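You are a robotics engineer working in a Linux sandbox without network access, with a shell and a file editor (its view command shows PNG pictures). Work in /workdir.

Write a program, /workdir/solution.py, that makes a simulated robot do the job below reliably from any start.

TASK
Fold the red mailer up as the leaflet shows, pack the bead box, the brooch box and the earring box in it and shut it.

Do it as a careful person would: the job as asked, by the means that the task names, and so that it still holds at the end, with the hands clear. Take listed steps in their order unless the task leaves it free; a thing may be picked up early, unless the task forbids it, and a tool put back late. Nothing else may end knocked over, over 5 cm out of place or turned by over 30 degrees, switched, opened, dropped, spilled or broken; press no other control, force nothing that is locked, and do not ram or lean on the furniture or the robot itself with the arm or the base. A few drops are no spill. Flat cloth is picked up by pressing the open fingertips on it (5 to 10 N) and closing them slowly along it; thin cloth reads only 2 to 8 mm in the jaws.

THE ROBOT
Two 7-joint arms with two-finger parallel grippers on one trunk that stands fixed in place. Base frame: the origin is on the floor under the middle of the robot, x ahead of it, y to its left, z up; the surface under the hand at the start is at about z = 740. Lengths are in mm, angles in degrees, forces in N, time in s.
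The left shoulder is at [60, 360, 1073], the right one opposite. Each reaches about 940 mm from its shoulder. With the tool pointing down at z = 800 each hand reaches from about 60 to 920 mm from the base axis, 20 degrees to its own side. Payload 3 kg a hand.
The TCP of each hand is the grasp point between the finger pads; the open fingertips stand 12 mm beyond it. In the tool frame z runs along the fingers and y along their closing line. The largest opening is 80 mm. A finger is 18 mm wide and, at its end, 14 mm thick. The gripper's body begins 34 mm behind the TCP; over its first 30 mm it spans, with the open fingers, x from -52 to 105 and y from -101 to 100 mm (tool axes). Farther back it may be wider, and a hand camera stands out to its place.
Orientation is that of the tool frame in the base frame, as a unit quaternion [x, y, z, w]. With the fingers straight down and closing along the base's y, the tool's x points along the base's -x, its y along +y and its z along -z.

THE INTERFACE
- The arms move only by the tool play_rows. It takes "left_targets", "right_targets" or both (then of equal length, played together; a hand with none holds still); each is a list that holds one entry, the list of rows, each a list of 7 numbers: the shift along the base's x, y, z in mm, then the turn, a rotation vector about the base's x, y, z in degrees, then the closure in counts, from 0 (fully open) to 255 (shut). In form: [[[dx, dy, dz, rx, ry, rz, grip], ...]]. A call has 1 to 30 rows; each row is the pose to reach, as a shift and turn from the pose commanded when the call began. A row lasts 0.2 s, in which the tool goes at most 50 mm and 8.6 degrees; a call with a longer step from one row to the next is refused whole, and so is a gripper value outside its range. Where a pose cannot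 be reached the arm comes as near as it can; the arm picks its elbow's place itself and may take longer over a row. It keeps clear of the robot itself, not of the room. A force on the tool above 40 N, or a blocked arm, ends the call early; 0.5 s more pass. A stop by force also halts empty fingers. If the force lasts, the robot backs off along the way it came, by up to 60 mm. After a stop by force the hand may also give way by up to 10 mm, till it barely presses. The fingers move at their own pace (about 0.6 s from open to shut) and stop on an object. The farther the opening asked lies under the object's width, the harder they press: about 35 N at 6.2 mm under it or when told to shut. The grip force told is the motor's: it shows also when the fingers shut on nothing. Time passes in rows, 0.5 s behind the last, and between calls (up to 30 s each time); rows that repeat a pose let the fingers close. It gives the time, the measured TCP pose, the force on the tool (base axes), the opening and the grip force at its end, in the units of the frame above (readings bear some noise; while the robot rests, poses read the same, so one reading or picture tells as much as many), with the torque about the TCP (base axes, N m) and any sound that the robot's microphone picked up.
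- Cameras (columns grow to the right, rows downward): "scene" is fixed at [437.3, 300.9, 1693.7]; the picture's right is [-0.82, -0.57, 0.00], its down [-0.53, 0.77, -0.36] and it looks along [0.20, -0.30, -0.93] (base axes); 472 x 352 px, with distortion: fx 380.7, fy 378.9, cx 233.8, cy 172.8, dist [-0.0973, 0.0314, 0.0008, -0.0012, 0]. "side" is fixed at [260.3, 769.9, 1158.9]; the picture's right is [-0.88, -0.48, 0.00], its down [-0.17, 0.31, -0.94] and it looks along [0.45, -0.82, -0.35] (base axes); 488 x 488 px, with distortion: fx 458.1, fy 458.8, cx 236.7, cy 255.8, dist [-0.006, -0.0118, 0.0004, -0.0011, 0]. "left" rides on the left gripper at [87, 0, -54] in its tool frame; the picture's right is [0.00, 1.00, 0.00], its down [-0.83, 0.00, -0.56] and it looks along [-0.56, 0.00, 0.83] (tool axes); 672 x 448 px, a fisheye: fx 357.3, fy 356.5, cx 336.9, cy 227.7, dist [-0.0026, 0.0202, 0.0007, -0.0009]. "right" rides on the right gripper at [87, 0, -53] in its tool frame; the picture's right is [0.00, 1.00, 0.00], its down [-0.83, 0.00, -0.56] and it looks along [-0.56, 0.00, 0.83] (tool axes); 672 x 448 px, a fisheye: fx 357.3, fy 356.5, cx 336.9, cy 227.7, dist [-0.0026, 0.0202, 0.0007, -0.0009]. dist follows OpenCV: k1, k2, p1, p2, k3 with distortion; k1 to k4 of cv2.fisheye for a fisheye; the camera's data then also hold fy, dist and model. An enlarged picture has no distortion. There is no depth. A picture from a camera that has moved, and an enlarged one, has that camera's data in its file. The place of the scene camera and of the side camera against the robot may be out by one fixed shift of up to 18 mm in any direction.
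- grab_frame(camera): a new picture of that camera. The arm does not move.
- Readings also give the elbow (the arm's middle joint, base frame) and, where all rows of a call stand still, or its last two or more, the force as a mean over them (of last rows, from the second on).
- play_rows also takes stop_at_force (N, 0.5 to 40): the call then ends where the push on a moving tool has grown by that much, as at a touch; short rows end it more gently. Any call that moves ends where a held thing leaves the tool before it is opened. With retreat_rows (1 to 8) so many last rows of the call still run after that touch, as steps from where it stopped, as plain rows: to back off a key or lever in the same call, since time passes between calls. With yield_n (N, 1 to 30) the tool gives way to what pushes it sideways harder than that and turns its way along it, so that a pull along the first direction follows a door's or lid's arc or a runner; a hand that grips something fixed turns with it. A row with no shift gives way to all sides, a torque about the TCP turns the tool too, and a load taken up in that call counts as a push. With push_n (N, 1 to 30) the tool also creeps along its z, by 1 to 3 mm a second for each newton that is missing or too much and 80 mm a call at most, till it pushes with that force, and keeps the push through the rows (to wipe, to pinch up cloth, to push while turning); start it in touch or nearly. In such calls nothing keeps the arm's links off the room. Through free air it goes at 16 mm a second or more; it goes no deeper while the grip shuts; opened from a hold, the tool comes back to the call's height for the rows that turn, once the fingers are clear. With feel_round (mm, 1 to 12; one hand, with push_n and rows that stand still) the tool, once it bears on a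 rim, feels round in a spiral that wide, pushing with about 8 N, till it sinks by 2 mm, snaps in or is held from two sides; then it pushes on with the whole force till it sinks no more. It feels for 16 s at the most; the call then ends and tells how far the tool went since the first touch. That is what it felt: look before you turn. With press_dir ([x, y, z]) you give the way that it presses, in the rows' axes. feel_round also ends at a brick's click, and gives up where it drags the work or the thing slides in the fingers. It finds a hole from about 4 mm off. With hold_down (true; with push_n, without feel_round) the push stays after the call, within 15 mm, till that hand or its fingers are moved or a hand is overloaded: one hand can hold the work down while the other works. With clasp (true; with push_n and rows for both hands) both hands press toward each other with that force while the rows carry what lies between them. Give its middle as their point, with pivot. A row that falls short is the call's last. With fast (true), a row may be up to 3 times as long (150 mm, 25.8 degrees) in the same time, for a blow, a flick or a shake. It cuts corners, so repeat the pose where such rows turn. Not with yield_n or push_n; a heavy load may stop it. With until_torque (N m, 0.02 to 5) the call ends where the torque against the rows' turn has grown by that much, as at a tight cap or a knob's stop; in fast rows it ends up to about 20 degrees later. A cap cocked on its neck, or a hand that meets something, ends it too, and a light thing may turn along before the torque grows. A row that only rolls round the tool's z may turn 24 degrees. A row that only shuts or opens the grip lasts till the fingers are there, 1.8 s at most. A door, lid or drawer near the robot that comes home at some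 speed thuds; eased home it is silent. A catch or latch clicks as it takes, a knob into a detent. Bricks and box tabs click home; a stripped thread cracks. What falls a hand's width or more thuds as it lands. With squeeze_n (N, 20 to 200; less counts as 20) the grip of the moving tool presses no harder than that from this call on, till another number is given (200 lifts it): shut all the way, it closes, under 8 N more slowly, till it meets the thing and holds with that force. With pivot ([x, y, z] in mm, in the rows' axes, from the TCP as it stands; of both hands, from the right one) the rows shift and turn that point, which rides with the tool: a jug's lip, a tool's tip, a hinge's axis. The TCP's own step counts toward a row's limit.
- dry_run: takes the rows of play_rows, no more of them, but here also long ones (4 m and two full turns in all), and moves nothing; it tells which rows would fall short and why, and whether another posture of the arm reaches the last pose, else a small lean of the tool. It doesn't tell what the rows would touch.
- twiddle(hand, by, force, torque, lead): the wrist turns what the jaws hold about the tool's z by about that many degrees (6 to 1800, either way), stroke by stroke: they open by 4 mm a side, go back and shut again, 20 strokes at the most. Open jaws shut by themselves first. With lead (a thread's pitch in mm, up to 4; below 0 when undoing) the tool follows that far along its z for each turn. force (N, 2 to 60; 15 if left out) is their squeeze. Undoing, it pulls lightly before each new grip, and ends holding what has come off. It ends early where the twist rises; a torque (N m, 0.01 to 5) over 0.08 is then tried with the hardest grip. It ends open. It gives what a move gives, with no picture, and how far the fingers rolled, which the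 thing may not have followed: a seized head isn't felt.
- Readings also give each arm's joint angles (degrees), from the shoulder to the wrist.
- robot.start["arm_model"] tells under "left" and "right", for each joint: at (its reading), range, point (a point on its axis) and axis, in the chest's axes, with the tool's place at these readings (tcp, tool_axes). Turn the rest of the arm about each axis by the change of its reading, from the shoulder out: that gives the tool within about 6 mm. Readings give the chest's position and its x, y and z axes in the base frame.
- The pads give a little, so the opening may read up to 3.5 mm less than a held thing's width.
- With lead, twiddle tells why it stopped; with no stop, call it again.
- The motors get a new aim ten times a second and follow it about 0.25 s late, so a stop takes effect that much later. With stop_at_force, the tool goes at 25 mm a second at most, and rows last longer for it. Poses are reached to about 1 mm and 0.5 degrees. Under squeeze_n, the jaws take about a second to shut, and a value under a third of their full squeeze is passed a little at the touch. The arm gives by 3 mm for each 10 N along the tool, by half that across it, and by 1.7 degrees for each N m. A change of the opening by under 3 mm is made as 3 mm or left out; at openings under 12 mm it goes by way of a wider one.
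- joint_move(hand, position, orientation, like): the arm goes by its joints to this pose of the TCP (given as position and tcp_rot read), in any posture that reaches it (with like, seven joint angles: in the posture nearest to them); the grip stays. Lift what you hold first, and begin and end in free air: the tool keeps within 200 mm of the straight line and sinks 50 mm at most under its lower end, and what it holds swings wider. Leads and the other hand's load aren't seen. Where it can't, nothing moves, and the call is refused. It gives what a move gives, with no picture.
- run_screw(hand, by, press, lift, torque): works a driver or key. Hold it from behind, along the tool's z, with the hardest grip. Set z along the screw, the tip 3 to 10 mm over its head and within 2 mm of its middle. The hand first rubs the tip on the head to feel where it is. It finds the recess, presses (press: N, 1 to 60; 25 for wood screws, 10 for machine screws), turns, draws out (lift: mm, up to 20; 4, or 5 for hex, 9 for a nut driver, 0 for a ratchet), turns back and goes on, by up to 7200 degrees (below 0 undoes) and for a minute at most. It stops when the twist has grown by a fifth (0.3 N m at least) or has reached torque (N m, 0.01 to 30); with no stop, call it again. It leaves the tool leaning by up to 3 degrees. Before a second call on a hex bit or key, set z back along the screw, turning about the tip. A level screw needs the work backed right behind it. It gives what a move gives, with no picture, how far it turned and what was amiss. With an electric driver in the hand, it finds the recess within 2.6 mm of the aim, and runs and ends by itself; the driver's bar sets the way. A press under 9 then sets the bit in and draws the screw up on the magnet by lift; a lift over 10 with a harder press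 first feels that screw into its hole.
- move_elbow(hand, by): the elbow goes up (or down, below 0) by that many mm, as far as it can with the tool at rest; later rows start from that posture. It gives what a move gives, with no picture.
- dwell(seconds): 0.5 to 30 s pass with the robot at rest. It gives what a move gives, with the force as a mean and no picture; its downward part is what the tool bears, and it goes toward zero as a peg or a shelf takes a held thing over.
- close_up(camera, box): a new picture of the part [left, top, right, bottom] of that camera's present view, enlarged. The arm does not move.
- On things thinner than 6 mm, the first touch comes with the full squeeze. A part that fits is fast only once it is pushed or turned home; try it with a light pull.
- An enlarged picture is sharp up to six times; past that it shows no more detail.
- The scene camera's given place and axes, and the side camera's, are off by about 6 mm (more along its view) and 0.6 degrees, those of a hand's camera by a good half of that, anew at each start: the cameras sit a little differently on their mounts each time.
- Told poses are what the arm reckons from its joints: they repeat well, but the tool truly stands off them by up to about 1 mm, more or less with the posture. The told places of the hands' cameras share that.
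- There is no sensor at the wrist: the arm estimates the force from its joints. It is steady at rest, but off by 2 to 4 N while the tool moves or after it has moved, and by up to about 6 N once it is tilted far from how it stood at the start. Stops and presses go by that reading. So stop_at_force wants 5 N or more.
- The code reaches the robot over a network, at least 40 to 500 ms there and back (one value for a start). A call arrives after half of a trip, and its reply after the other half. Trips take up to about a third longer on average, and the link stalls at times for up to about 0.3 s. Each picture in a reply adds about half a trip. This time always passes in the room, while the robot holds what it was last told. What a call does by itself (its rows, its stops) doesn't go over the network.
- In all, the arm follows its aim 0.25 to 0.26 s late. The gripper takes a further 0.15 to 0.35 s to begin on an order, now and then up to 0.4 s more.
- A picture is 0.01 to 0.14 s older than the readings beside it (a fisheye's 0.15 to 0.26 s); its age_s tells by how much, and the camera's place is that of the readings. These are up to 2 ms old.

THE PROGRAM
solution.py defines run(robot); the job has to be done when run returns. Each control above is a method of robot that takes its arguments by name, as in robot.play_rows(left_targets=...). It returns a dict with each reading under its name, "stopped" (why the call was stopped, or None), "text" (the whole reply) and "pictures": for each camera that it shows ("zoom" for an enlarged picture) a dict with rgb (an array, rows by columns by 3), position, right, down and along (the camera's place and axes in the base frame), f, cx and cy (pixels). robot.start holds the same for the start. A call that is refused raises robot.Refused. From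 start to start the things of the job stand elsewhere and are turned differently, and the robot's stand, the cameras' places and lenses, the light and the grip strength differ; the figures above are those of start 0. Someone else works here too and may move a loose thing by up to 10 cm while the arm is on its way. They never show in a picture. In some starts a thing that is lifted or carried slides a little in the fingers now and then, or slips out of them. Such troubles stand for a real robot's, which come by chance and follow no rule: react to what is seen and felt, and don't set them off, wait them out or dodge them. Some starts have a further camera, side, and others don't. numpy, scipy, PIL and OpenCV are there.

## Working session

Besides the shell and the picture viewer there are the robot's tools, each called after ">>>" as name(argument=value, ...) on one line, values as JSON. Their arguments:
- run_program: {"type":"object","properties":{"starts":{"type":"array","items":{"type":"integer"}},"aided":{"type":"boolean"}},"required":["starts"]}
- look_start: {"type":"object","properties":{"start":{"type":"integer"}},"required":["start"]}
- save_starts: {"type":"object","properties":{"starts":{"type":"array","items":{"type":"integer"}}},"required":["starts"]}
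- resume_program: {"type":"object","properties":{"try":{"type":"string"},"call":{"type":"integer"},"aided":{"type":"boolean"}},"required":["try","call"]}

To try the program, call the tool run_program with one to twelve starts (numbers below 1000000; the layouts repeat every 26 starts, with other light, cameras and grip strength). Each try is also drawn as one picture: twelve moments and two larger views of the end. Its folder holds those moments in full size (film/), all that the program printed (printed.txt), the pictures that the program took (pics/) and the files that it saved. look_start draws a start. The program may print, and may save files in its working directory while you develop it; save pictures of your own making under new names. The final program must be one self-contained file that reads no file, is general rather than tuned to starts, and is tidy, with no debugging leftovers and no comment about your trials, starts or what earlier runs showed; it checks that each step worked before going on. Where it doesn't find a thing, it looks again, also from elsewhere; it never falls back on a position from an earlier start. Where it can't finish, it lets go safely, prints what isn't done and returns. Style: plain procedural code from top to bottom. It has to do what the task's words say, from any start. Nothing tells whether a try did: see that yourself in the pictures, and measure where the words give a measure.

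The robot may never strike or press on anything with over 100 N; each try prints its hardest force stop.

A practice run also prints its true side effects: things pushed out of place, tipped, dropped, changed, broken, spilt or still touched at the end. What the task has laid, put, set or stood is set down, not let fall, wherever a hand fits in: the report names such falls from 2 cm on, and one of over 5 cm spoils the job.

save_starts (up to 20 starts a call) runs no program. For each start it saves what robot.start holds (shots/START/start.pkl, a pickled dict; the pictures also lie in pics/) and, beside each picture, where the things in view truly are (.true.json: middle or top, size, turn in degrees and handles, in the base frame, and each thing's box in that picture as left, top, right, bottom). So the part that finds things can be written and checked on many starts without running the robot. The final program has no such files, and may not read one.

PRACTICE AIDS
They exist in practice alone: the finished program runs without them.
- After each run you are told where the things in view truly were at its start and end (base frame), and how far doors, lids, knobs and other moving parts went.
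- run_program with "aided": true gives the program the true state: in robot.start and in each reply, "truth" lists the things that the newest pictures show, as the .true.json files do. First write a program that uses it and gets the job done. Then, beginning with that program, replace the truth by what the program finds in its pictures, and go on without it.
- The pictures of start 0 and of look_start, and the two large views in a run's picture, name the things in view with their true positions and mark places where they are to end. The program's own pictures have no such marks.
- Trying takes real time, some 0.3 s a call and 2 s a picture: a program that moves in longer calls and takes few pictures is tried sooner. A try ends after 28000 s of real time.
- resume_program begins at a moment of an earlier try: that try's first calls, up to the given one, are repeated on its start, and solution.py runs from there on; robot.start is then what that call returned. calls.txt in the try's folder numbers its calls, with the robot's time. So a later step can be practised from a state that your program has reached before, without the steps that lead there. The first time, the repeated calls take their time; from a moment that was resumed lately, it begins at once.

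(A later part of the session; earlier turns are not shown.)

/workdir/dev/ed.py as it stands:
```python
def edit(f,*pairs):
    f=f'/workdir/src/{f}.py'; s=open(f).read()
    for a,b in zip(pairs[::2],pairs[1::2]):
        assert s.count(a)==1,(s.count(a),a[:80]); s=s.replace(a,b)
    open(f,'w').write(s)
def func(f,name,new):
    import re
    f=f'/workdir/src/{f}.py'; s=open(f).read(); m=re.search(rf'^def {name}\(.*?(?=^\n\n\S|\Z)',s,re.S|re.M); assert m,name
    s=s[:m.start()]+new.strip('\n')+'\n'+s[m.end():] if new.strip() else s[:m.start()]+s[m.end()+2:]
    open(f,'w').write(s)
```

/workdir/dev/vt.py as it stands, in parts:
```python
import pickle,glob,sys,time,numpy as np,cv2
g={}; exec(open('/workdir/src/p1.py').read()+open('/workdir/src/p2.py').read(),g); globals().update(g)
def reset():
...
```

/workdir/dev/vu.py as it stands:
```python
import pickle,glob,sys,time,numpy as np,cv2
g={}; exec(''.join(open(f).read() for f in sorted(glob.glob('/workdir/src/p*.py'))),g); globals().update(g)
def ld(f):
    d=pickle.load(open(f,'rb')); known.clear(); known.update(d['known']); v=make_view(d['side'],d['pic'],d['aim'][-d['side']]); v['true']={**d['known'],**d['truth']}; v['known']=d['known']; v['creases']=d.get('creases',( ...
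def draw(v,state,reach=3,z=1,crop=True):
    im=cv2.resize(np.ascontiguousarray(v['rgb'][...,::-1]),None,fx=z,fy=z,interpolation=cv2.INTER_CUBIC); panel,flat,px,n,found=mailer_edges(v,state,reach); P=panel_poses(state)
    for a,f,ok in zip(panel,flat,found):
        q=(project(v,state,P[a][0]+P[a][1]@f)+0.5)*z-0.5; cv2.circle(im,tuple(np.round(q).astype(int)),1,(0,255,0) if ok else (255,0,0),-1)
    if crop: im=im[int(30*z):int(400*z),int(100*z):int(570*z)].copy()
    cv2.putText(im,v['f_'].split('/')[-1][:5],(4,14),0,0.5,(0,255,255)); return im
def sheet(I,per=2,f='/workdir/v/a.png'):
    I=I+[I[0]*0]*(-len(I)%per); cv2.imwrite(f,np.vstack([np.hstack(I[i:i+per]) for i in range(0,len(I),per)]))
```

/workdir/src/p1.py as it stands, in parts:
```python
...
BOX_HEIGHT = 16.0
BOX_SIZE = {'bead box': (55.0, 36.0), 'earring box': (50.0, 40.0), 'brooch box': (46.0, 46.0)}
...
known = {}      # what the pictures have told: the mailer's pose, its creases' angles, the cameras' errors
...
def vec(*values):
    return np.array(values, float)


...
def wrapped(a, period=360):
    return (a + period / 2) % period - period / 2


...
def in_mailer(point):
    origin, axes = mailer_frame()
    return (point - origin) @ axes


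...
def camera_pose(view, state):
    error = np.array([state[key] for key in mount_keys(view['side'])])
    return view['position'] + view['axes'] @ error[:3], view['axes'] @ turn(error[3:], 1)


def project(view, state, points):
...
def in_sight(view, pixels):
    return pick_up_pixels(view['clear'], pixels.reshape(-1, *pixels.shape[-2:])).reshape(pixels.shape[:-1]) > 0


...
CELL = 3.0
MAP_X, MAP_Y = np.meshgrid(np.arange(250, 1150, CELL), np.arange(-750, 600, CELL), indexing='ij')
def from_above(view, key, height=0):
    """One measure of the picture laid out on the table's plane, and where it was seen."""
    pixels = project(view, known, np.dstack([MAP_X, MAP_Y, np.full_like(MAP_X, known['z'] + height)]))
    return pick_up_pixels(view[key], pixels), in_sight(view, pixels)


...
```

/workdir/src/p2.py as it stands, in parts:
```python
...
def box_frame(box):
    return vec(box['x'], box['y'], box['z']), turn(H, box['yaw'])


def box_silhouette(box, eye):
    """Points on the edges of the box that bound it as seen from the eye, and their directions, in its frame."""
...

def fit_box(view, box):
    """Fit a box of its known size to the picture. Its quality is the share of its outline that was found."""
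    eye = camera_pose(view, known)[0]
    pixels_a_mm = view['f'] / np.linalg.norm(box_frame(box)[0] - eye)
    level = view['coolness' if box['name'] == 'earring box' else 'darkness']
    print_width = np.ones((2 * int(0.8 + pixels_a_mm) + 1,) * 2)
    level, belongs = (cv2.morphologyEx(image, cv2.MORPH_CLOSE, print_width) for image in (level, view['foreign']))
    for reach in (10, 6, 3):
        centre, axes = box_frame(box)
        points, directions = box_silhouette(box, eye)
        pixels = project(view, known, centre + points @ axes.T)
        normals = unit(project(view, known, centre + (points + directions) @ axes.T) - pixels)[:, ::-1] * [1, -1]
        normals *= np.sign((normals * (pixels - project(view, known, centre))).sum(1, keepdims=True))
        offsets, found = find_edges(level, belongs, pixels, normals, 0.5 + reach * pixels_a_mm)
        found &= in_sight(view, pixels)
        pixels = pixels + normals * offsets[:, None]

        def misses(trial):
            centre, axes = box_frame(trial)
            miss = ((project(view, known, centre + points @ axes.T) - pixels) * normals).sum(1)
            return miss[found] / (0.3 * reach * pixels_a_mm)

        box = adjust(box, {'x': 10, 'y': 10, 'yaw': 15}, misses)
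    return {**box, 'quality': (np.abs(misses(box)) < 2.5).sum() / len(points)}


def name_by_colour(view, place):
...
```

```bash
cd /workdir; sed -n 1,400p src/p4.py
```

```text
# ---------------------------------------------------------------- finding the blank

def survey():
    """Look over the table with both hands till the flat blank is found."""
    for x, y, lean in ((470, 0, 0), (520, -60, 10), (440, 60, -8)):
        axes = turn(V, -lean) @ DOWN
        views = [photograph(side, (vec(x, y - 30 - side * 200, 1070), axes, 80)) for side in NAME]
        place, quality = search_blank(views)
        if quality > 0.7:
            known.update(fit_mailer(views[1:], {**known, **place}, POSE_DOUBTS, (12, 6, 3))[0])
            return views
    raise Trouble('the flat mailer is not in sight')


def prying_side():
    """The hand that the blank's front edge is turned to."""
    return RIGHT if -55 < known['yaw'] < 90 else LEFT


def lifting_finger(v, h):
    """That hand upright and open, with the back of its leading finger at this place before the base."""
    return tips(vec(prying_side() * 35, v, h), -H, prying_side() * U, 80, V, 14)


def find_blank():
    """Find the blank, the table's height, the errors of both cameras and the way to the workplace."""
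    overviews, views = survey(), []
    boxes.update(find_boxes(overviews[0]))
    first = prying_side()
    move(-first, (vec(*STAND_BY[-first]), DOWN, 80), rough=True)
    travel(first, lifting_finger(-55, 20))
    require(move(first, lifting_finger(-55, -25), step=2, touch=7), 'the table is not where it should be')
    height = measured(first)[0][2] - 12 - CARD
    lift_off(first, 100 * H)
    for side in (first, -first):
        views += [photograph(side, eye_pose(side, in_room(15 * V), heading, 325, tilt), 250)
                  for heading, tilt in CALIBRATION_VIEWS[side]]
        if side == first:
            move(side, (vec(*STAND_BY[side]), DOWN, 80), rough=True)
    mounts = {key: doubt for side in NAME for key, doubt in zip(mount_keys(side), (3, 3, 5, 0.4, 0.4, 0.4))}
    state = fit_mailer(overviews + views, {**known, 'z': height}, {**POSE_DOUBTS, **mounts}, (16, 8, 4))[0]
    shares = [mailer_edges(view, state, 4)[4].mean() for view in overviews + views]
    require(min(shares) > 0.6, 'the pictures of the blank do not agree')
    known.update(state)
    map_table(overviews + views)
    known['workplace'] = choose_workplace()


# ---------------------------------------------------------------- the front and back walls

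def press_down(side, pose, give, load, unloaded):
    """Lower a hand from a pose that is just in touch till it bears that load; it gives so much for each N."""
    asked = 0
    for _ in range(7):
        asked += 0.9 * (load - (force(side)[2] - unloaded))
        move(side, shifted(pose, give * asked), step=2)
        if force(side)[2] - unloaded > load - 4:
            return
    raise Trouble('there is nothing to hold down')


def hold_flat(side, u, v, load, heading=0):
    """Hold the card down on the table with the open fingertips."""
    z, x = from_side(side, 53, heading)
    pose = tips(vec(u, v, CARD + 7 * cos(53)), z, x, 76)
    travel(side, shifted(pose, 30 * H))
    unloaded = force(side)[2]
    move(side, shifted(pose, 2 * H), step=10)
    press_down(side, pose, -0.15 * (H + z * z[2]), load, unloaded)


def on_wall(end, angle, r, u, behind=0):
    """The point r from the crease of the front wall (end -1) or the back wall (+1), and so far behind it."""
    return vec(u, end * (HALF_DEPTH + r * cos(angle) + behind * sin(angle)),
               CARD / 2 + r * sin(angle) - behind * cos(angle))


def front_grip(side, angle, u=60, lean=24, r=40, width=None):
    """The pose in which the hand of that side has the front wall, standing at that angle, in its jaws."""
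    down = V * cos(angle) - H * sin(angle)
    return tips(on_wall(-1, angle, r, side * u), down * cos(lean) - side * U * sin(lean), side * U, width)


def pinch_front(side, angle, u=60, lean=24, high=150):
    width = min(80, 56 + 1.5 * max(0, abs(angle - known['front']) - 18))
    travel(side, front_grip(side, angle, u, lean, 85, width), high=high)
    move(side, front_grip(side, angle, u, lean), step=15)
    jaws(side, 0)
    require(1.2 < opening(side) < 6, 'the front wall is not in the jaws')
    known['front'] = angle


def pry_front_up(side):
    """Press a fingertip against the front wall's edge and take the edge up along its arc."""
    travel(side, lifting_finger(-124, 6))
    move(side, lifting_finger(-124, 0.3), lifting_finger(-119, 0.3), step=2)
    unloaded = force(side)[1]
    for edge in range(-117, -105):
        move(side, lifting_finger(edge, 0.3))
        if unloaded - force(side)[1] > 6:
            break
    arc = (2, 4, 7, 10, 15, 20, 27, 34, 41, 48, 55, 62, 68)
    move(side, *[lifting_finger(edge + WALL * (1 - cos(a)) + a / 60, 0.3 + 62 * sin(a)) for a in arc], step=7)
    wait(4)
    move(side, lifting_finger(-100, 52), lifting_finger(-125, 55), lifting_finger(-125, 100), step=20)
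    known['front'] = 38


def carry_to_workplace(side):
    """Draw the mailer over the table by its front wall, which this hand holds."""
    origin, axes = mailer_frame()
    position, tool = axes.T @ (aim[side][0] - origin), axes.T @ aim[side][1]
    route = [(vec(x, y, known['z']) + turn(H, yaw) @ position, turn(H, yaw) @ tool, None)
             for x, y, yaw in choose_route()]
    lifted = [shifted(pose, 12 * H) for pose in [aim[side]] + route]
    move(side, *lifted, route[-1], step=15, swing=4, loaded=True)
    known.update(zip(('x', 'y', 'yaw'), known['workplace']))


def raise_back():
    """Hold the lid down and swing the base up over the back wall's crease, by the front wall."""
    grip, held_at = aim[LEFT], known['front']

    def swung(base, front=None):
        front = np.interp(base, (0, 30, 84), (CARRY_ANGLE, 42, 22)) if front is None else front
        return pivoted(pivoted(grip, on_wall(-1, 0, 0, 0), -U, front - held_at), on_wall(1, 0, 0, 0), -U, base)

    hold_flat(RIGHT, 62, 152, 20)
    move(LEFT, *map(swung, (6, 12, 20, 30, 40, 50, 60, 72, 84)), step=12, swing=5, loaded=True)
    wait(7)
    move(LEFT, *map(swung, (70, 58, 48)), step=12, swing=5, loaded=True)
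    lift_off(RIGHT, vec(150, 0, 30))
    move(LEFT, *[shifted(swung(base), 3 * H) for base in (35, 22, 10, 0)], swung(0, 75), swung(0, 90),
         step=12, swing=5, loaded=True)
    wait(3)
    move(LEFT, swung(0, CARRY_ANGLE), step=12, swing=5)
    known.update(front=48, back=40)


def let_go_of_front(side, width):
    jaws(side, width)
    position, axes, _ = aim[side]
    move(side, (position - 25 * axes[:, 2] + 55 * H, axes, None))


def pin_cloth(side, spot):
    """Put the shut fingers lightly on the cloth, so that it stays behind when the blank is drawn from under it."""
    axes = turn(V, -28) @ DOWN
    pose = (spot - 12 * axes[:, 2], axes, 0)
    travel(side, shifted(pose, 55 * H))
    unloaded = force(side)[2]
    move(side, pose, step=4, touch=7)
    press_down(side, (*measured(side), None), -0.3 * H, 11, unloaded)


def fetch_mailer(side):
    """Get the front wall up with this hand, and take the mailer to the workplace by it."""
    require(side == prying_side(), 'the mailer is not turned as it should be')
    heading = np.clip(known['yaw'], -98, -65 if side == LEFT else -92) - known['yaw']
    hold_flat(-side, -side * 50, 62, 27, heading)
    look(side, slack=15)
    if known['front'] < 25:
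        pry_front_up(side)
    move(-side, shifted(aim[-side], 3 * H))
    pinch_front(side, CARRY_ANGLE, 35, 18, high=110)
    lift_off(-side, turn(H, -95 - known['yaw']) @ vec(-side * 130, 0, 120))
    spot = spot_on_cloth()
    if spot is None:
        move(-side, (vec(*STAND_BY[-side]), DOWN, None), rough=True)
        carry_to_workplace(side)
    else:
        pin_cloth(-side, spot)
        carry_to_workplace(side)
        lift_off(-side, 150 * H)


def start_folding():
    """Bring the mailer to the workplace, with its front wall in the left hand, and start the back wall's fold."""
    if known['back'] > 25:
        return
    if prying_side() == RIGHT:
        fetch_mailer(RIGHT)
        let_go_of_front(RIGHT, 80)
        look(RIGHT, 'front', slack=50)
    fetch_mailer(LEFT)
    look(RIGHT)
    raise_back()
    let_go_of_front(LEFT, 80)
    park(LEFT)
    look(RIGHT, 'back', 'front')
    require(known['back'] > 25, 'the back wall did not come up')


def bear_on_wall(load):
    """Press the over-folded wall down with the right hand and hold it, so that its crease sets."""
    pose, unloaded, lowered = aim[RIGHT], force(RIGHT)[2] - 3, 0
    for _ in range(5):
        lowered += np.clip(0.45 * (load - (force(RIGHT)[2] - unloaded)), 0, 5)
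        move(RIGHT, shifted(pose, -lowered * H), step=2)
        if force(RIGHT)[2] - unloaded > load - 2:
            break
    wait(8)


def overfold_back():
    """Push the back wall, with the lid on it, far past upright so that it springs back to about upright."""
    offset, axes = panel_poses(known)['tuck']
    _, v, h = in_mailer(offset + axes @ (272 * V))
    rest = np.degrees(np.arctan2(h, v - HALF_DEPTH)) + 3

    def at_edge(angle):
        return tips(on_wall(1, angle, 220 + 0.3 * (angle - rest), 15, CARD / 2) + vec(0, 9, -24), *from_top(10, -4), 0)

    def on_face(angle, r, lean):
        corner = vec(0, 6.5 * sin(angle - lean), -2 * cos(angle))
        return tips(on_wall(1, angle, r, 15, CARD / 2) + corner, *from_top(10, lean))

    travel(RIGHT, shifted(at_edge(rest), 18 * V), high=h + 42)
    pushes = ((85, 0), (100, 0), (115, 5), (128, 12), (139, 20))
    move(RIGHT, *map(at_edge, np.linspace(rest, max(rest, 72), 6)),
         *[on_face(angle, 200, lean) for angle, lean in pushes], step=14)
    move(RIGHT, *[on_face(angle, r, 22) for angle, r in ((137, 150), (134, 100), (132, 60), (134, 46), (139, 46))],
         step=12)
    bear_on_wall(15)
    way_back = ((134, 60, 22), (134, 150, 22), (130, 205, 12), (110, 205, 0), (90, 205, 0), (72, 205, 0), (72, 250, 0))
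    move(RIGHT, *[on_face(*place) for place in way_back], step=25)
    known['back'] = 84


def overfold_front():
    hand = from_top(12, -5)

    def at_edge(angle):
        return tips(on_wall(-1, angle, WALL, 30, CARD / 2) + vec(0, -9, -19), *hand)

    def on_face(angle, r):
        return tips(on_wall(-1, angle, r, 30, CARD / 2) + vec(0, -6.5 * sin(angle), -2 * cos(angle)), *hand)

    travel(RIGHT, tips(vec(30, -128, 18), *hand, 0), high=120)
    move(RIGHT, *map(at_edge, (48, 60, 72, 85)), *[on_face(angle, 44) for angle in (100, 112, 125, 138)], step=10)
    bear_on_wall(15)
    move(RIGHT, on_face(115, 50), on_face(80, 55), tips(vec(30, -100, 90), *hand), step=25)
    known['front'] = 83


def fold_ears(side):
    """Start each ear's fold near its foot, then push both far past square so that they stay turned in."""
    def one_ear(end, angle, clear=0):
        behind = CARD / 2 + clear
        point = vec(side * (85 + 45 * cos(angle) + behind * sin(angle)),
                    end * (52.5 - 45 * sin(angle) + behind * cos(angle)), 14)
        if end < 0:
            return tips(point, *from_side(side, 40), 0, V, 14)
        return tips(point, *from_side(side, 40), np.interp(angle, (0, 75), (70, 30)), V)

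    def between(u, width, h=30):
        return tips(vec(side * u, 0, h), *from_side(side, 24), width)

    def both_ears(angle, r, fingers):
        return between(85 + r * cos(angle) + 1.4 * sin(angle), 2 * (54 - r * sin(angle) + 1.4 * cos(angle)) - fingers)

    travel(side, shifted(one_ear(1, 0, 10), side * 50 * U), high=110)
    for end, angle in ((1, 72), (-1, 78)):
        move(side, shifted(one_ear(end, 0, 10), side * 50 * U), one_ear(end, 0, 10), step=30)
        move(side, *[one_ear(end, a) for a in np.linspace(0, angle, 6)], step=6)
        wait(2)
        move(side, one_ear(end, angle - 25, 2), one_ear(end, 25, 4), shifted(one_ear(end, 25, 4), side * 45 * U),
             step=15)
    move(side, between(155, 76), between(117, 76), step=15)
    move(side, *[both_ears(a, 40, 0) for a in (35, 45, 55, 65, 75, 90)],
         *[both_ears(a, 26, 28) for a in (105, 120, 135)], step=5)
    wait(8)
    move(side, both_ears(110, 26, 28), between(150, 20, 40), step=15)
    known.update({f'{NAME[side]} front ear': 79, f'{NAME[side]} back ear': 79, 'front': 74, 'back': 74})


def stand_ends_up(side):
    """With the other hand holding the far flap, stand the front and back walls up and turn these ears in."""
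    ears = f'{NAME[side]} front ear', f'{NAME[side]} back ear'
    hold_flat(-side, -side * 182, 0, 28)
    look(side, slack=15)
    if side == RIGHT:
        for wall, overfold in (('back', overfold_back), ('front', overfold_front)):
            if known[wall] < 68:
                overfold()
                look(RIGHT, wall)
                require(known[wall] > 68, f'the {wall} wall does not stay up')
    fold_ears(side)
    look(side, *ears)
    require(min(known[ear] for ear in ears) > 58, f'the {NAME[side]} ears do not stay in')
    park(side)
    lift_off(-side, 90 * H)


# ---------------------------------------------------------------- the side walls

def raise_flap(side):
    """The other hand heaves the mailer by its front wall; this one goes under the flap and folds it up."""
    def under(angle, r=105):
        point = vec(side * (HALF_WIDTH + r * cos(angle) + 5 * sin(angle)), -30,
                    CARD / 2 + r * sin(angle) - 7 * cos(angle))
        return tips(point, *from_side(side, np.interp(angle, (25, 45, 90), (32, 20, 25))))

    grip = aim[-side]
    travel(side, tips(vec(side * 262, -30, 45), *from_side(side, 32), 0))
    move(-side, shifted(pivoted(grip, 0 * H, -V, side * 11), 38 * H), step=15, swing=4, loaded=True)
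    move(side, under(27, 108), step=20)
    move(-side, grip, step=8, swing=3, loaded=True)
    move(side, *map(under, (35, 45, 60, 75, 85, 93)), step=14)
    wait(5)
    move(side, under(70), under(48, 115), under(42, 165), step=25)
    known[f'{NAME[side]} wall'] = 46


def nudge_back_wall(side):
    """Push the back wall upright once more, so that its ear lies low enough for the flap to roll over it."""
    def behind(angle, r=198):
        return tips(on_wall(1, angle, r, side * 45, CARD / 2) + 9 * V, *from_top(side * 25), 0)

    travel(side, behind(62, 205), high=260)
    move(side, behind(70), behind(80), behind(89), behind(80), behind(78, 245), step=14)
    move(side, tips(vec(side * 200, -14, 260), *from_top(side * 25)))


def straddle(side, h, width, u=90.6, lean=0):
    """The hand over the side wall, with the pad of its outer finger against the wall's outside."""
    return tips(vec(side * u, -14, h), *from_top(side * lean), width, side * U)


def roll_flap(side):
    """Push the flap upright and roll it over the ears, till it hangs down inside between the jaws."""
    def pushing(u, h, width):
        return tips(vec(side * u, -14, h), *from_top(side * 45), width, -side * U, 14)

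    top, inner = f'{NAME[side]} wall top', f'{NAME[side]} inner wall'
    if known[top] < 20:
        poses = [pushing(200, 70, 0), pushing(165, 75, 0), pushing(130, 92, 10), pushing(105, 100, 30),
                 pushing(86, 102, 50), pushing(66, 96, 55)]
    else:
        poses = [straddle(side, h, 60, u, 45) for u, h in ((170, 36), (134, 40), (115, 46))]
    travel(side, poses[0])
    for pose in poses[1:] + [straddle(side, 50, 52, 94, 45), straddle(side, 46, 50, lean=35),
                             straddle(side, 46, 46, lean=18), straddle(side, 46, 44), straddle(side, 27, 40)]:
        move(side, pose, step=10, swing=5)
    known.update({top: 47, inner: 54})


def seat_tab(side):
    """Press the wall's top down on the ears, squeeze the tab along the floor to its slot and press it in.

    The palm presses, and the jaws work meanwhile to ease the friction. Tells whether the tab clicked home."""
    def astride(h, width, u=90.6):
        move(side, *[straddle(side, h, width, u)] * 2, step=3, firm=True)

    sounds.clear()
    for load in (28, 33, 33):
        astride(27, 40)
        astride(10, 40)
        deep = 11 - 0.45 * (load - np.clip(force(side)[2], 17, 30))
        astride(27, 40)
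        for width in (26, 15, 7):
            astride(27, width)
        astride(27, 13, 92)
        for width in (13, 7, 13, 7, 17, 7, 13):
            astride(deep, width, 85.6 + width / 2)
            if sounds and width > 7:
                return True
        astride(27, 13, 92)
    return bool(sounds)


def build_side_wall(side):
    """While the other hand holds the front wall upright, roll this side's flap into a double wall."""
    wall, top, inner = (f'{NAME[side]} {part}' for part in ('wall', 'wall top', 'inner wall'))
    if known[wall] > 82 and known[inner] > 82:
        return
    look(side)
    park(side)
    pinch_front(-side, min(90, known['front'] + 14))
    move(-side, front_grip(-side, 90), step=8, swing=5, loaded=True)
    known['front'] = 90
    if known[wall] < 30:
        raise_flap(side)
        look(side, wall)
        require(known[wall] > 30, f'the {NAME[side]} flap did not come up')
    if known['back'] < 82:
        nudge_back_wall(side)
    roll_flap(side)
    clicked = seat_tab(side)
    move(side, tips(vec(side * 85, -14, 25), *from_top(), 30), tips(vec(side * 85, -14, 76), *from_top()),
         tips(vec(side * 180, -14, 100), *from_top(side * 25)))
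    if clicked:
        known.update({wall: 90, top: 85, inner: 95, 'back': 88})
        known.update({f'{NAME[side]} front ear': 89, f'{NAME[side]} back ear': 89})
    park(side)
    let_go_of_front(-side, 36)
    park(-side)
    look(side, wall)
```

```bash
cd /workdir; sed -n 400,745p src/p4.py
```

```text
    look(side, wall)
    require(clicked and known[wall] > 82, f'the {NAME[side]} wall did not lock')


# ---------------------------------------------------------------- packing

def heading_to(point):
    return np.degrees(np.arctan2(point[1] - 360, point[0] - 60))


def search_box(name):
    """Look for a box where it was last seen, and then over the table. Tells whether it was found."""
    places = [(box_frame(boxes.pop(name))[0], 260)] if name in boxes else []
    places += [(vec(x, y, known['z']), 400) for x, y in ((640, 170), (760, 90), (520, 260), (520, 40), (680, 320))]
    for target, distance in places:
        boxes.update(find_boxes(photograph(LEFT, eye_pose(LEFT, target, heading_to(target) / 2, distance, 25))))
        if name in boxes:
            return True
    return False


def box_grip(box, by_ends=False):
    """A pose with the jaws across the box's width or length; if possible upright, within reach and clear of things."""
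    centre, (length, width) = box_frame(box)[0], BOX_SIZE[box['name']]
    others = [box_frame(other)[0] for other in boxes.values() if other['name'] != box['name']]
    choices = []
    for quarter in range(0, 4, 1 if by_ends or length == width else 2):
        roll = ROLL_MIDDLE[LEFT] + wrapped(box['yaw'] + 90 * quarter - ROLL_MIDDLE[LEFT])
        size = length if quarter % 2 else width
        for pitch in (0, 10, -10, 20, 30, 36):
            axes = turn(H, roll) @ turn(V, pitch) @ DOWN
            position = centre - 9 * axes[:, 2]
            fingers = centre + np.outer((-1, 1), axes[:, 1]) * (size / 2 + 16)
            body = in_mailer(position + vec((0, 101, -50), (0, -101, -50), (100, 0, -50)) @ axes.T)
            cost = abs(pitch) + 0.08 * abs(roll) + 50 * (abs(roll - ROLL_MIDDLE[LEFT]) > 155)
            cost += 3 * max(0, 30 - spare_reach(LEFT, position, axes[:, 2]))
            cost += sum(3 * max(0, 42 - np.linalg.norm(fingers - other, axis=1).min()) for other in others)
            cost += 100 * np.any((np.abs(body[:, 0]) < 150) & (np.abs(body[:, 1]) < 95))
            choices.append((cost, position, axes, size + 16))
    return min(choices, key=lambda choice: choice[0])[1:]


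def pick_up_box(name, by_ends=False):
    """Take a box with the left hand. Gives the box's corners in the tool's frame."""
    for _ in range(3):
        position, axes, _ = box_grip(boxes[name], by_ends)
        seen = find_boxes(photograph(LEFT, (position - 60 * axes[:, 2], axes, 80), high=130))
        require(name in seen, f'the {name} is no longer where it was')
        shift = np.linalg.norm(box_frame(seen[name])[0] - box_frame(boxes[name])[0])
        boxes.update(seen)
        if shift < 12:
            break
    _, axes, width = grip = box_grip(boxes[name], by_ends)
    move(LEFT, shifted(grip, 22 * H))
    move(LEFT, shifted(grip, -14 * H), step=3, touch=7)
    position = measured(LEFT)[0]
    require(position[2] < grip[0][2] + 2, f'the fingers landed on something beside the {name}')
    centre = vec(*box_frame(boxes[name])[0][:2], position[2] + 12 * axes[2, 2] - 7 * abs(axes[2, 0]) + BOX_HEIGHT / 2)
    position = position + 4 * H
    move(LEFT, (position, axes, None))
    jaws(LEFT, 0)
    require(abs(opening(LEFT) + 17 - width) < 4, f'the {name} is not in the jaws')
    half = vec(*BOX_SIZE[name], BOX_HEIGHT) / 2
    level = np.column_stack([np.cross(axes[:, 1], H), axes[:, 1], H])
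    corners = np.array([half * (x, y, z) for x in (-1, 1) for y in (-1, 1) for z in (-1, 1)]) @ level.T
    return (corners + centre - position) @ axes


def bring_box_nearer(name):
    """Take a box that lies awkwardly, and stand it on a free spot of the table where it is easy to reach."""
    pick_up_box(name, by_ends=True)
    room = np.minimum(known['to things'], known['to edge'])
    cost = np.hypot(MAP_X - 620, MAP_Y - known['y'] - 320) + 10 * np.maximum(75 - room, 0)
    spot = {'x': MAP_X.flat[cost.argmin()], 'y': MAP_Y.flat[cost.argmin()]}
    position, axes, _ = aim[LEFT]
    goal = (position + box_frame({**boxes[name], **spot})[0] - box_frame(boxes[name])[0], axes, None)
    travel(LEFT, shifted(goal, 10 * H), high=70, step=20, loaded=True)
    move(LEFT, shifted(goal, -12 * H), step=3, touch=7, loaded=True)
    boxes[name].update(spot)
    jaws(LEFT, 76)


def set_box_in(name, corners):
    """Set the held box down in its place in the row. The hand leans at the ends to clear the side walls."""
    end, width = BOX_PLACE[name], BOX_SIZE[name][1]
    hand = from_top(-14 * end)
    around_tips = (corners - 12 * H) @ tool_axes(*hand).T
    u = end * (62.5 - width / 2) if end else -sum(BOX_PLACE[other] * BOX_SIZE[other][1] for other in BOX_SIZE) / 2
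    v = -4
    lowest = max(CARD + 0.5 - around_tips[:, 2].min(), 12 if end else 21.5)
    crossing = RIM + 14 - around_tips[:, 2].min()
    move(LEFT, shifted(aim[LEFT], 20 * H), step=15, loaded=True)
    travel(LEFT, tips(vec(-245, -20, crossing), *hand), tips(vec(u - 4 * end, v, crossing), *hand),
           high=crossing + 12, step=30, loaded=True)
    move(LEFT, tips(vec(u - 3 * end, v, lowest + 24), *hand), step=12, loaded=True)
    goal = tips(vec(u, v, lowest), *hand)
    move(LEFT, goal, step=4, touch=8, loaded=True)
    require(opening(LEFT) > width - 6, f'the {name} has left the jaws')
    require(measured(LEFT)[0][2] < goal[0][2] + 10, f'something is in the way of the {name}')
    jaws(LEFT, width + 6)
    move(LEFT, tips(vec(u - 3 * end, v, 45), *hand), tips(vec(u - 5 * end, v, 100), *hand), step=15)


def area_inside():
    """How much of the mailer's floor is covered with things, as the left hand sees it from above."""
    view = photograph(LEFT, tips(vec(-20, -15, 165), *from_top(-10), 80), high=170)
    park(LEFT)
    foreign, seen = from_above(view, 'foreign', CARD + BOX_HEIGHT)
    u, v, _ = np.moveaxis(in_mailer(np.dstack([MAP_X, MAP_Y, MAP_X])), -1, 0)
    covered = cv2.morphologyEx(np.uint8((foreign > 0) & seen), cv2.MORPH_CLOSE, np.ones((3, 3)))
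    return covered[(np.abs(u) < 78) & (np.abs(v) < 46)].sum() * CELL ** 2


def put_box_back(grip):
    """Set a box that is still in the jaws down where it was taken from."""
    if 30 < opening(LEFT) < 58 and latest['left_grasp_force'] > 5:
        travel(LEFT, shifted(grip, 20 * H), high=170, step=25)
        move(LEFT, shifted(grip, -3 * H), step=3, touch=7)


def pack_box(name):
    if search_box(name):
        position, axes, _ = box_grip(boxes[name])
        if spare_reach(LEFT, position, axes[:, 2]) < 22 or -axes[2, 2] < cos(15):
            bring_box_nearer(name)
        corners = pick_up_box(name)
        grip = aim[LEFT]
        try:
            set_box_in(name, corners)
        except Trouble:
            put_box_back(grip)
            raise
        del boxes[name]
    area = area_inside()
    require(area - known['packed area'] > 0.5 * np.prod(BOX_SIZE[name]), f'the {name} is not seen in the mailer')
    known['packed area'] = area


# ---------------------------------------------------------------- the lid

def with_lid(pose):
    """A pose that is meant for an upright lid, moved with the lid as it really stands."""
    pose = pivoted(pose, vec(0, HALF_DEPTH, HINGE), U, known['back'] + known['lid'] - 90)
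    return shifted(pose, WALL * cos(known['back']) * V)


def on_tuck(lid, tuck, r, outside=0):
    """The point r along the tuck and so far outside it, with the lid and the tuck at these angles."""
    return vec(0, HALF_DEPTH - LID * sin(lid) - r * sin(lid + tuck) + outside * cos(lid + tuck),
               HINGE + LID * cos(lid) + r * cos(lid + tuck) + outside * sin(lid + tuck))


def crease_tuck():
    """Bend the tuck forward. It must keep some spring, to bear on the front wall when the lid is shut."""
    def grip(angle, back=0, width=None):
        point = on_tuck(0, angle, 31 + back * cos(55)) - U * (46 + back * sin(55))
        return with_lid(tips(point, (V * sin(angle) - H * cos(angle)) * cos(55) + U * sin(55),
                             H * cos(angle) - V * sin(angle), width))

    start = known['tuck']
    travel(LEFT, grip(start, 55, 64), high=240)
    move(LEFT, grip(start), step=15)
    jaws(LEFT, 0)
    require(1.2 < opening(LEFT) < 6, 'the tuck is not in the jaws')
    move(LEFT, *map(grip, np.linspace(start, 80, 9)), step=8, swing=5)
    wait(4)
    move(LEFT, *map(grip, (70, 60, 50, 44)), step=8, swing=5)
    jaws(LEFT, 30)
    move(LEFT, grip(44, 60))
    known['tuck'] = 44


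def fold_wing(side):
    """Push a wing of the lid square, then squeeze it nearly flat on the lid so that it stays turned in."""
    hand = from_side(side, 6)

    def pushing(angle, clear=0):
        behind = CARD / 2 + clear
        point = vec(side * (77 + 43 * cos(angle) + behind * sin(angle)),
                    HALF_DEPTH - 43 * sin(angle) + behind * cos(angle), 128)
        return with_lid(tips(point, *hand, 0, -V, 14))

    def around(u, before, behind):
        return with_lid(tips(vec(side * u, HALF_DEPTH + (behind - before) / 2, 128), *hand, before + behind))

    travel(side, shifted(pushing(0, 14), side * 45 * U), high=130)
    move(side, pushing(0, 14), step=20)
    move(side, *map(pushing, (0, 10, 20, 32, 45, 60, 75, 90)), step=6)
    squeeze = [(78.5, 34, 24)] * 3 + [(70, 34, 20), (64, 34, 8), (55, 32, 3), (48, 24, 1.4)] + [(45, 11.6, 1.4)] * 2
    move(side, *[around(*place) for place in squeeze], step=5)
    wait(8)
    move(side, around(48, 24, 4), around(55, 34, 8), around(85, 34, 8), around(150, 34, 8), step=12)
    known[f'{NAME[side]} wing'] = 97


def prepare_lid():
    """While the right hand holds the front wall, the left one creases the tuck and the left wing."""
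    if known['tuck'] > 30 and known['left wing'] > 86:
        return
    look(LEFT)
    park(LEFT)
    pinch_front(RIGHT, 90)
    look(LEFT)
    if known['tuck'] < 30:
        crease_tuck()
    if known['left wing'] < 86:
        fold_wing(LEFT)
    look(LEFT, 'tuck', 'left wing')
    require(known['tuck'] > 30, 'the tuck does not stay bent')
    require(known['left wing'] > 86, 'the left wing does not stay in')
    park(LEFT)
    jaws(RIGHT, 30)
    move(RIGHT, front_grip(RIGHT, 90, r=74), shifted(front_grip(RIGHT, 90, r=74), vec(30, -70, 10)))
    park(RIGHT)


def hold_left_wall():
    pose = tips(vec(-82, 0, RIM + 9), *from_side(LEFT, 8), 56)
    travel(LEFT, shifted(pose, vec(-53, 0, 6)), high=130)
    move(LEFT, shifted(pose, 4 * H), step=12)
    press_down(LEFT, pose, -0.27 * H, 24, force(LEFT)[2])


def span(front_pad, tilt, width):
    """The right hand from above with its jaws along v, tilted toward the front, and its front pad at that point."""
    across = V * cos(tilt) + H * sin(tilt)
    return tips(front_pad + across * width / 2, V * sin(tilt) - H * cos(tilt), U, width)


def lead_tuck_in():
    """Span the tuck and the lid with the jaws, and lead the tuck in behind the front wall."""
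    hinge, slant = vec(0, HALF_DEPTH, HINGE), known['back'] + known['lid'] - 90

    def leading(lid, tuck, r, tilt, gap):
        lid, tilt = max(lid, slant), min(30, tilt + max(0, slant - lid))
        point = on_tuck(lid, tuck, r, CARD / 2)
        width = (CARD / 2 + gap - (point - hinge) @ (V * cos(lid) + H * sin(lid))) / cos(lid - tilt)
        return span(point, tilt, min(width, 76))

    def easing(lid, r, low, width):
        point = hinge + r * (H * cos(lid) - V * sin(lid)) + CARD / 2 * (V * cos(lid) + H * sin(lid))
        tilt = np.degrees(np.arcsin((point[2] - low) / width))
        return span(point - width * (V * cos(tilt) + H * sin(tilt)), tilt, width)

    travel(RIGHT, leading(0, 21, 62, 0, 42), high=240)
    for place in ((0, 34, 40, 0, 41), (0, 64, 37, 0, 30), (0, 90, 36, 0, 27), (0, 107, 36.5, 0, 27),
                  (5, 112, 35, 0, 12), (15, 115, 35, 4, 2), (30, 115, 35, 10, 0), (45, 115, 35, 16, 0),
                  (55, 114, 35, 20, 0), (63, 112, 35, 20, 0)):
        move(RIGHT, leading(*place), step=7)
    for place in ((67, 53, 72, 60), (75, 55, 70, 62), (83, 58, 68, 62)):
        move(RIGHT, easing(*place), step=5)
    lift_off(LEFT, vec(-80, 0, 2))


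def press_lid_home():
    move(RIGHT, span(vec(0, -66, 67), 0, 62), span(vec(0, -66, 65), 0, 62), step=3)
    wait(4)
    move(RIGHT, span(vec(0, -66, 72), 0, 62), step=3)
    move(RIGHT, span(vec(0, -66, 150), 0, 62))
    known.update({'lid': 90, 'tuck': 89})


def shut_mailer():
    """While the left hand holds the left wall, the right one creases the right wing and shuts the lid."""
    if known['lid'] < 20:
        prepare_lid()
    if known['lid'] < 70:
        hold_left_wall()
        look(RIGHT, 'lid', slack=12)
        if known['right wing'] < 86:
            fold_wing(RIGHT)
            look(RIGHT, 'right wing')
            require(known['right wing'] > 86, 'the right wing does not stay in')
        lead_tuck_in()
    else:
        travel(RIGHT, span(vec(0, -66, 105), 0, 62))
    press_lid_home()
    park(LEFT)
    look(RIGHT, 'lid')
    park(RIGHT)
    require(known['lid'] > 86, 'the lid does not stay shut')


# ---------------------------------------------------------------- the job

def recover():
    """After a trouble: let go, see how the mailer stands now, and bring it back if it has left the workplace."""
    back_off()
    if 'workplace' not in known:
        return
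    look_afresh()
    strayed = np.abs(vec(known['x'], known['y'], known['yaw']) - known['workplace']) > (22, 25, 6)
    if strayed.any() and known['back'] > 25 and known['right wing'] < 30:
        side = RIGHT if known['left wing'] > 30 else prying_side()
        pinch_front(side, max(CARRY_ANGLE, known['front']), *((60, 24) if known['back'] > 60 else (35, 18)))
        carry_to_workplace(side)
        let_go_of_front(side, 40)
        park(side)
        look(-side, 'front')
        park(-side)


def achieve(step, *arguments):
    """Do a step, up to four times. Tells whether it worked."""
    for attempt in range(4):
        try:
            if attempt:
                recover()
            step(*arguments)
            return True
        except (Trouble, robot.Refused) as trouble:
            print(f'Trouble: {trouble}.')
    return False


def begin(given_robot):
    global robot
    robot = given_robot
    latest.update(robot.start, **{'busy hand': LEFT})
    aim.update({side: (*measured(side), opening(side)) for side in NAME})
    boxes.clear()
    known.clear()
    known.update(dict.fromkeys(CREASES + mount_keys(LEFT) + mount_keys(RIGHT) + ['x', 'y', 'packed area'], 0.0))
    known.update(yaw=-90.0, z=TABLE)


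def run(given_robot):
    begin(given_robot)
    steps = [('finding the mailer', find_blank),
             ('starting the front and back walls', start_folding),
             ('the front and back walls and the right ears', stand_ends_up, RIGHT),
             ('the left ears', stand_ends_up, LEFT),
             ('the right wall', build_side_wall, RIGHT),
             ('the left wall', build_side_wall, LEFT),
             *[(f'packing the {name}', pack_box, name) for name in BOX_PLACE],
             ('shutting the lid', shut_mailer)]
    while steps and achieve(*steps[0][1:]):
        steps.pop(0)
    if steps:
        try:
            back_off()
        except (Trouble, robot.Refused) as trouble:
            print(f'Trouble while letting go: {trouble}.')
        print('Not done: ' + '; '.join(step[0] for step in steps) + '.')
    else:
        print('The mailer is folded, packed and shut.')
```

```bash
cd /workdir/dev; ls ../runs/*/v*_boxes.pkl | wc -l; cat > b4.py <<'E'
from vu import *
def show(f,n,z=3):
    v=ld(f); T=v['T']
    box=dict(name=n,x=T[n]['centre'][0],y=T[n]['centre'][1],z=T[n]['centre'][2],yaw=T[n]['yaw'])
    eye = camera_pose(v, known)[0]
    pam = v['f'] / np.linalg.norm(box_frame(box)[0] - eye)
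    level = v['coolness' if n == 'earring box' else 'darkness']
    pw = np.ones((2 * int(0.8 + pam) + 1,) * 2)
    level, belongs = (cv2.morphologyEx(image, cv2.MORPH_CLOSE, pw) for image in (level, v['foreign']))
    centre, axes = box_frame(box)
    points, directions = box_silhouette(box, eye)
    px = project(v, known, centre + points @ axes.T)
    c=project(v,known,centre).astype(int); r=int(50*pam)
    out=[]
    for im in (np.ascontiguousarray(v['rgb'][...,::-1]), cv2.cvtColor(np.uint8(np.clip(128+600*level*(1 if n=='earring box' else .2),0,255)),cv2.COLOR_GRAY2BGR), cv2.cvtColor(np.uint8(255*(belongs>0)),cv2.COLOR_GRAY2BGR)):
        M=np.array([[1,0,r-c[0]],[0,1,r-c[1]]],float)*(160/r)
        o=cv2.warpAffine(im,M,(320,320),flags=cv2.INTER_CUBIC)
        for q in px@M[:,:2].T+M[:,2]: cv2.circle(o,tuple(np.round(q).astype(int)),1,(0,0,255),-1)
        out.append(o)
    return np.hstack(out)
if __name__=='__main__':
    R='/workdir/runs/'
    L=[(R+'032_start76/v0314_boxes.pkl','earring box'),(R+'032_start76/v0334_boxes.pkl','earring box'),(R+'030_start50/v0346_boxes.pkl','brooch box')]
    cv2.imwrite('/workdir/v/a.png',np.vstack([show(*l) for l in L]))
E
python b4.py
```

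```text
40
```

View /workdir/v/a.png

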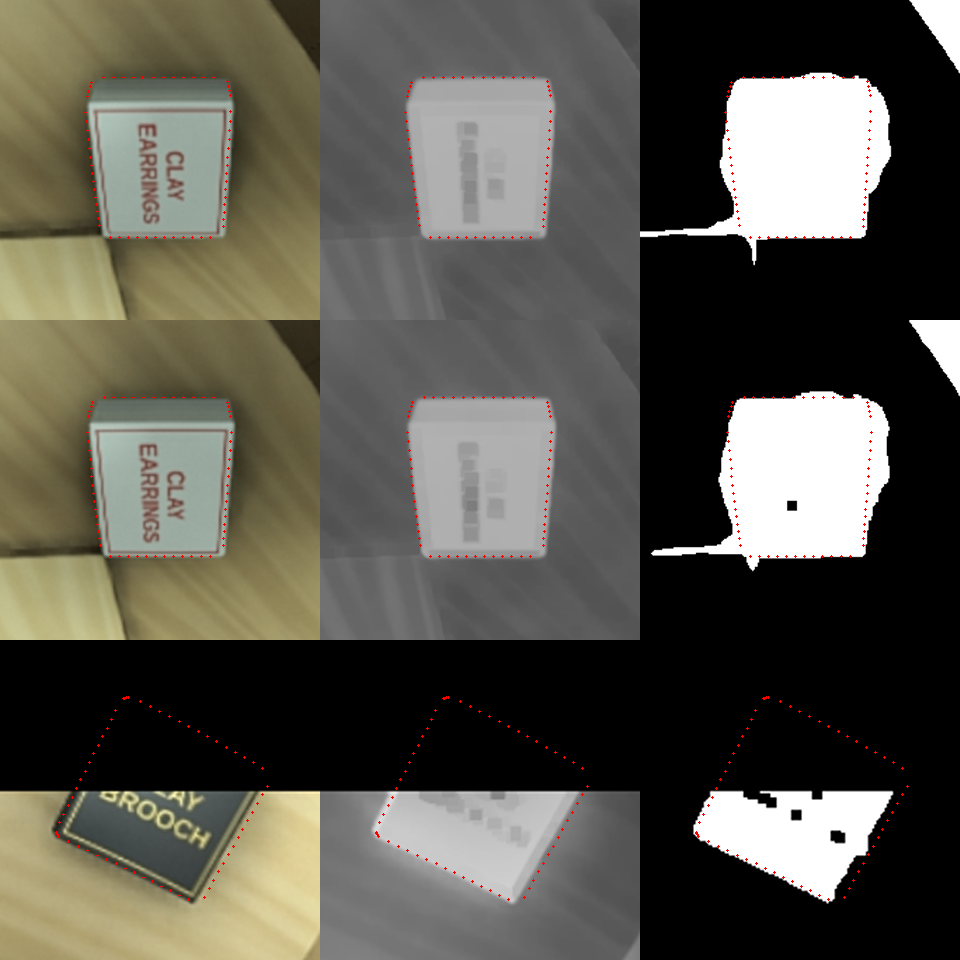

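```bash
cd /workdir/dev; cat ed.py; cat > e18.py <<'E'
from ed import *
f='/workdir/src/p2.py'
edit(f,'def fit_box(view, box):','def fit_box(view, box, measure):',
"for image in (level, view['foreign']))","for image in (level, view[measure]))")
func(f,'find_boxes','''def box_patches(view, measure):
    """The middle and the turn of each patch of about a box's size where that measure is positive."""
    level, seen = from_above(view, measure, BOX_HEIGHT)
    patches = cv2.morphologyEx(np.uint8((level > 0) & seen), cv2.MORPH_CLOSE, np.ones((3, 3)))
    patches = cv2.morphologyEx(patches, cv2.MORPH_OPEN, np.ones((3, 3)))
    for contour in cv2.findContours(patches, cv2.RETR_LIST, cv2.CHAIN_APPROX_SIMPLE)[0]:
        (column, row), sides, angle = cv2.minAreaRect(contour)
        if 25 <= min(sides) * CELL <= max(sides) * CELL <= 90 and cv2.contourArea(contour, oriented=True) < 0:
            yield vec(MAP_X[0, 0] + row * CELL, MAP_Y[0, 0] + column * CELL, known['z'] + BOX_HEIGHT / 2 + 5), -angle


def find_boxes(view):
    """The boxes that the picture shows outside the mailer, by name."""
    found = {}
    for measure in ('foreign', 'coolness'):
        for place, yaw in box_patches(view, measure):
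            name = name_by_colour(view, place)
            for extra in (0, 45) if name == 'brooch box' else (0, 45, 90, 135):
                box = fit_box(view, dict(zip('xyz', place), name=name, yaw=yaw + extra), measure)
                if box['quality'] > found.get(name, {'quality': 0.68})['quality']:
                    found[name] = box
    return found
''')
E
python e18.py; cat > b5.py <<'E'
from vu import *
for f in sorted(glob.glob('/workdir/runs/*/v*_boxes.pkl')):
    try: v=ld(f)
    except Exception as e: print(f,e); continue
    T=v['T']; t=time.time(); B=find_boxes(v); o=f[-30:-10]+f' {time.time()-t:.1f}s'
    for n in BOX_SIZE:
        if n not in T: 
            if n in B: o+=f' | {n[:2]} ?? {B[n]["quality"]:.2f}'
            continue
        c=vec(*T[n]['centre']); ins=np.abs(in_mailer(c)[:2]).max()<95
        px=project(v,known,c[None]); vis=in_sight(v,px)[0]
        if n in B: b=B[n]; o+=f" | {n[:2]} {b['quality']:.2f} e{np.hypot(b['x']-c[0],b['y']-c[1]):.1f} y{wrapped(b['yaw']-T[n]['yaw'],90 if n[1]=='r' else 180):.0f}"+('(in)' if ins else '')
        elif vis and not ins: o+=f" | {n[:2]} MISS px{px[0].round()}"
    print(o)
E
python b5.py
```

```text
def edit(f,*pairs):
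    f=f'/workdir/src/{f}.py'; s=open(f).read()
    for a,b in zip(pairs[::2],pairs[1::2]):
        assert s.count(a)==1,(s.count(a),a[:80]); s=s.replace(a,b)
    open(f,'w').write(s)
def func(f,name,new):
    import re
    f=f'/workdir/src/{f}.py'; s=open(f).read(); m=re.search(rf'^def {name}\(.*?(?=^\n\n\S|\Z)',s,re.S|re.M); assert m,name
    s=s[:m.start()]+new.strip('\n')+'\n'+s[m.end():] if new.strip() else s[:m.start()]+s[m.end()+2:]
    open(f,'w').write(s)
ns/030_start27/v0004 0.8s | be 0.84 e1.5 y0 | ea 0.89 e2.5 y-1 | br 0.98 e0.5 y0
ns/030_start35/v0004 0.9s | be 0.92 e5.1 y-0 | ea 0.94 e6.1 y-0 | br 0.98 e5.7 y0
ns/030_start35/v0279 1.0s | be 0.92 e0.8 y0 | ea 1.00 e1.8 y-0 | br 0.98 e0.4 y1
ns/030_start35/v0281 0.9s | be 1.00 e1.6 y-0 | ea 0.92 e3.4 y-0 | br 0.84 e1.5 y0
ns/030_start35/v0296 0.9s | ea 0.85 e0.2 y-1 | br 0.92 e0.6 y0
ns/030_start35/v0298 0.6s | ea 0.84 e0.8 y-0 | br 0.94 e1.2 y1
ns/030_start35/v0313 0.2s | br 0.83 e0.3 y1
ns/030_start35/v0315 0.3s | br 0.97 e0.2 y-0
ns/030_start35/v0317 0.4s | br 0.98 e0.8 y-0
ns/030_start36/v0004 1.0s | be 0.98 e4.3 y1 | ea 0.97 e2.5 y-1 | br 0.97 e3.3 y0
ns/030_start50/v0004 1.1s | be 0.97 e6.2 y-0 | ea 0.94 e6.9 y0 | br 0.95 e6.0 y2
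ns/030_start50/v0292 1.5s | be 1.00 e2.2 y-1 | ea 0.98 e3.3 y0 | br 0.72 e2.3 y-0
ns/030_start50/v0294 1.1s | be 0.88 e2.1 y-0 | ea 0.94 e3.0 y1 | br 0.98 e2.2 y0
ns/030_start50/v0309 0.6s | ea 1.00 e0.8 y0 | br 1.00 e0.9 y0
ns/030_start50/v0311 0.6s | ea 1.00 e0.7 y0 | br 0.95 e0.9 y0
ns/030_start50/v0328 0.6s | ea 1.00 e1.2 y0 | br 0.98 e1.3 y-0
ns/030_start50/v0330 0.5s | ea 0.97 e0.6 y0 | br 1.00 e0.3 y-1
ns/030_start50/v0346 0.6s | ea 1.00 e1.1 y0
ns/030_start50/v0348 0.5s | ea 0.98 e0.8 y0 | br 1.00 e0.8 y-0
ns/030_start50/v0364 0.5s | ea 1.00 e1.5 y0
ns/030_start50/v0366 0.5s | ea 0.98 e1.1 y0 | br 1.00 e1.0 y-0
ns/031_start31/v0004 1.0s | be 0.98 e4.1 y-2 | ea 1.00 e5.6 y1 | br 0.91 e5.0 y-1
ns/031_start39/v0004 1.2s | be MISS px[257. 334.] | ea MISS px[332. 295.] | br MISS px[292. 316.]
ns/031_start51/v0004 0.9s | be 0.88 e3.8 y-0 | ea 1.00 e2.4 y-1 | br 0.86 e2.8 y-0
ns/031_start53/v0004 0.9s | be 0.86 e3.7 y-1 | ea 0.98 e5.7 y0 | br 0.88 e5.7 y4
ns/032_start62/v0004 0.9s | be 0.97 e2.6 y2 | ea 1.00 e2.5 y0 | br 0.98 e2.8 y-0
ns/032_start65/v0004 0.9s | be 0.72 e7.2 y4 | ea 0.84 e7.0 y-0 | br 0.88 e6.3 y1
ns/032_start76/v0004 1.2s | be 0.98 e8.3 y1 | ea 0.94 e11.1 y2 | br 0.98 e8.6 y1
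ns/032_start76/v0265 1.3s | be 0.88 e0.3 y-1 | ea 0.98 e2.9 y1 | br 0.69 e0.8 y0
ns/032_start76/v0267 0.8s | be 0.78 e1.5 y-0 | ea 0.79 e1.5 y0 | br 0.72 e1.1 y0
ns/032_start76/v0283 0.4s | ea 1.00 e1.7 y0 | br 0.95 e1.0 y-0
ns/032_start76/v0285 1.1s | ea 1.00 e2.8 y1 | br 0.72 e0.9 y-0
ns/032_start76/v0301 0.3s | ea 0.85 e1.0 y-0
ns/032_start76/v0304 0.4s | ea 0.97 e2.8 y0
ns/032_start76/v0314 0.4s | ea MISS px[318. 229.]
ns/032_start76/v0332 0.8s | ea 0.81 e1.8 y0
ns/032_start76/v0334 0.3s | ea MISS px[323. 230.]
ns/032_start76/v0349 0.9s | ea 0.81 e1.9 y0
ns/032_start76/v0351 0.4s | ea MISS px[321. 230.]
ns/032_start79/v0004 0.9s | be 0.91 e3.8 y0 | ea 0.87 e4.6 y0 | br 0.95 e4.9 y3Traceback (most recent call last):
  File "/workdir/dev/e18.py", line 3, in <module>
    edit(f,'def fit_box(view, box):','def fit_box(view, box, measure):',
    ~~~~^^^^^^^^^^^^^^^^^^^^^^^^^^^^^^^^^^^^^^^^^^^^^^^^^^^^^^^^^^^^^^^^
    "for image in (level, view['foreign']))","for image in (level, view[measure]))")
    ^^^^^^^^^^^^^^^^^^^^^^^^^^^^^^^^^^^^^^^^^^^^^^^^^^^^^^^^^^^^^^^^^^^^^^^^^^^^^^^^
  File "/workdir/dev/ed.py", line 2, in edit
    f=f'/workdir/src/{f}.py'; s=open(f).read()
                                ~~~~^^^
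FileNotFoundError: [Errno 2] No such file or directory: '/workdir/src//workdir/src/p2.py.py'
```

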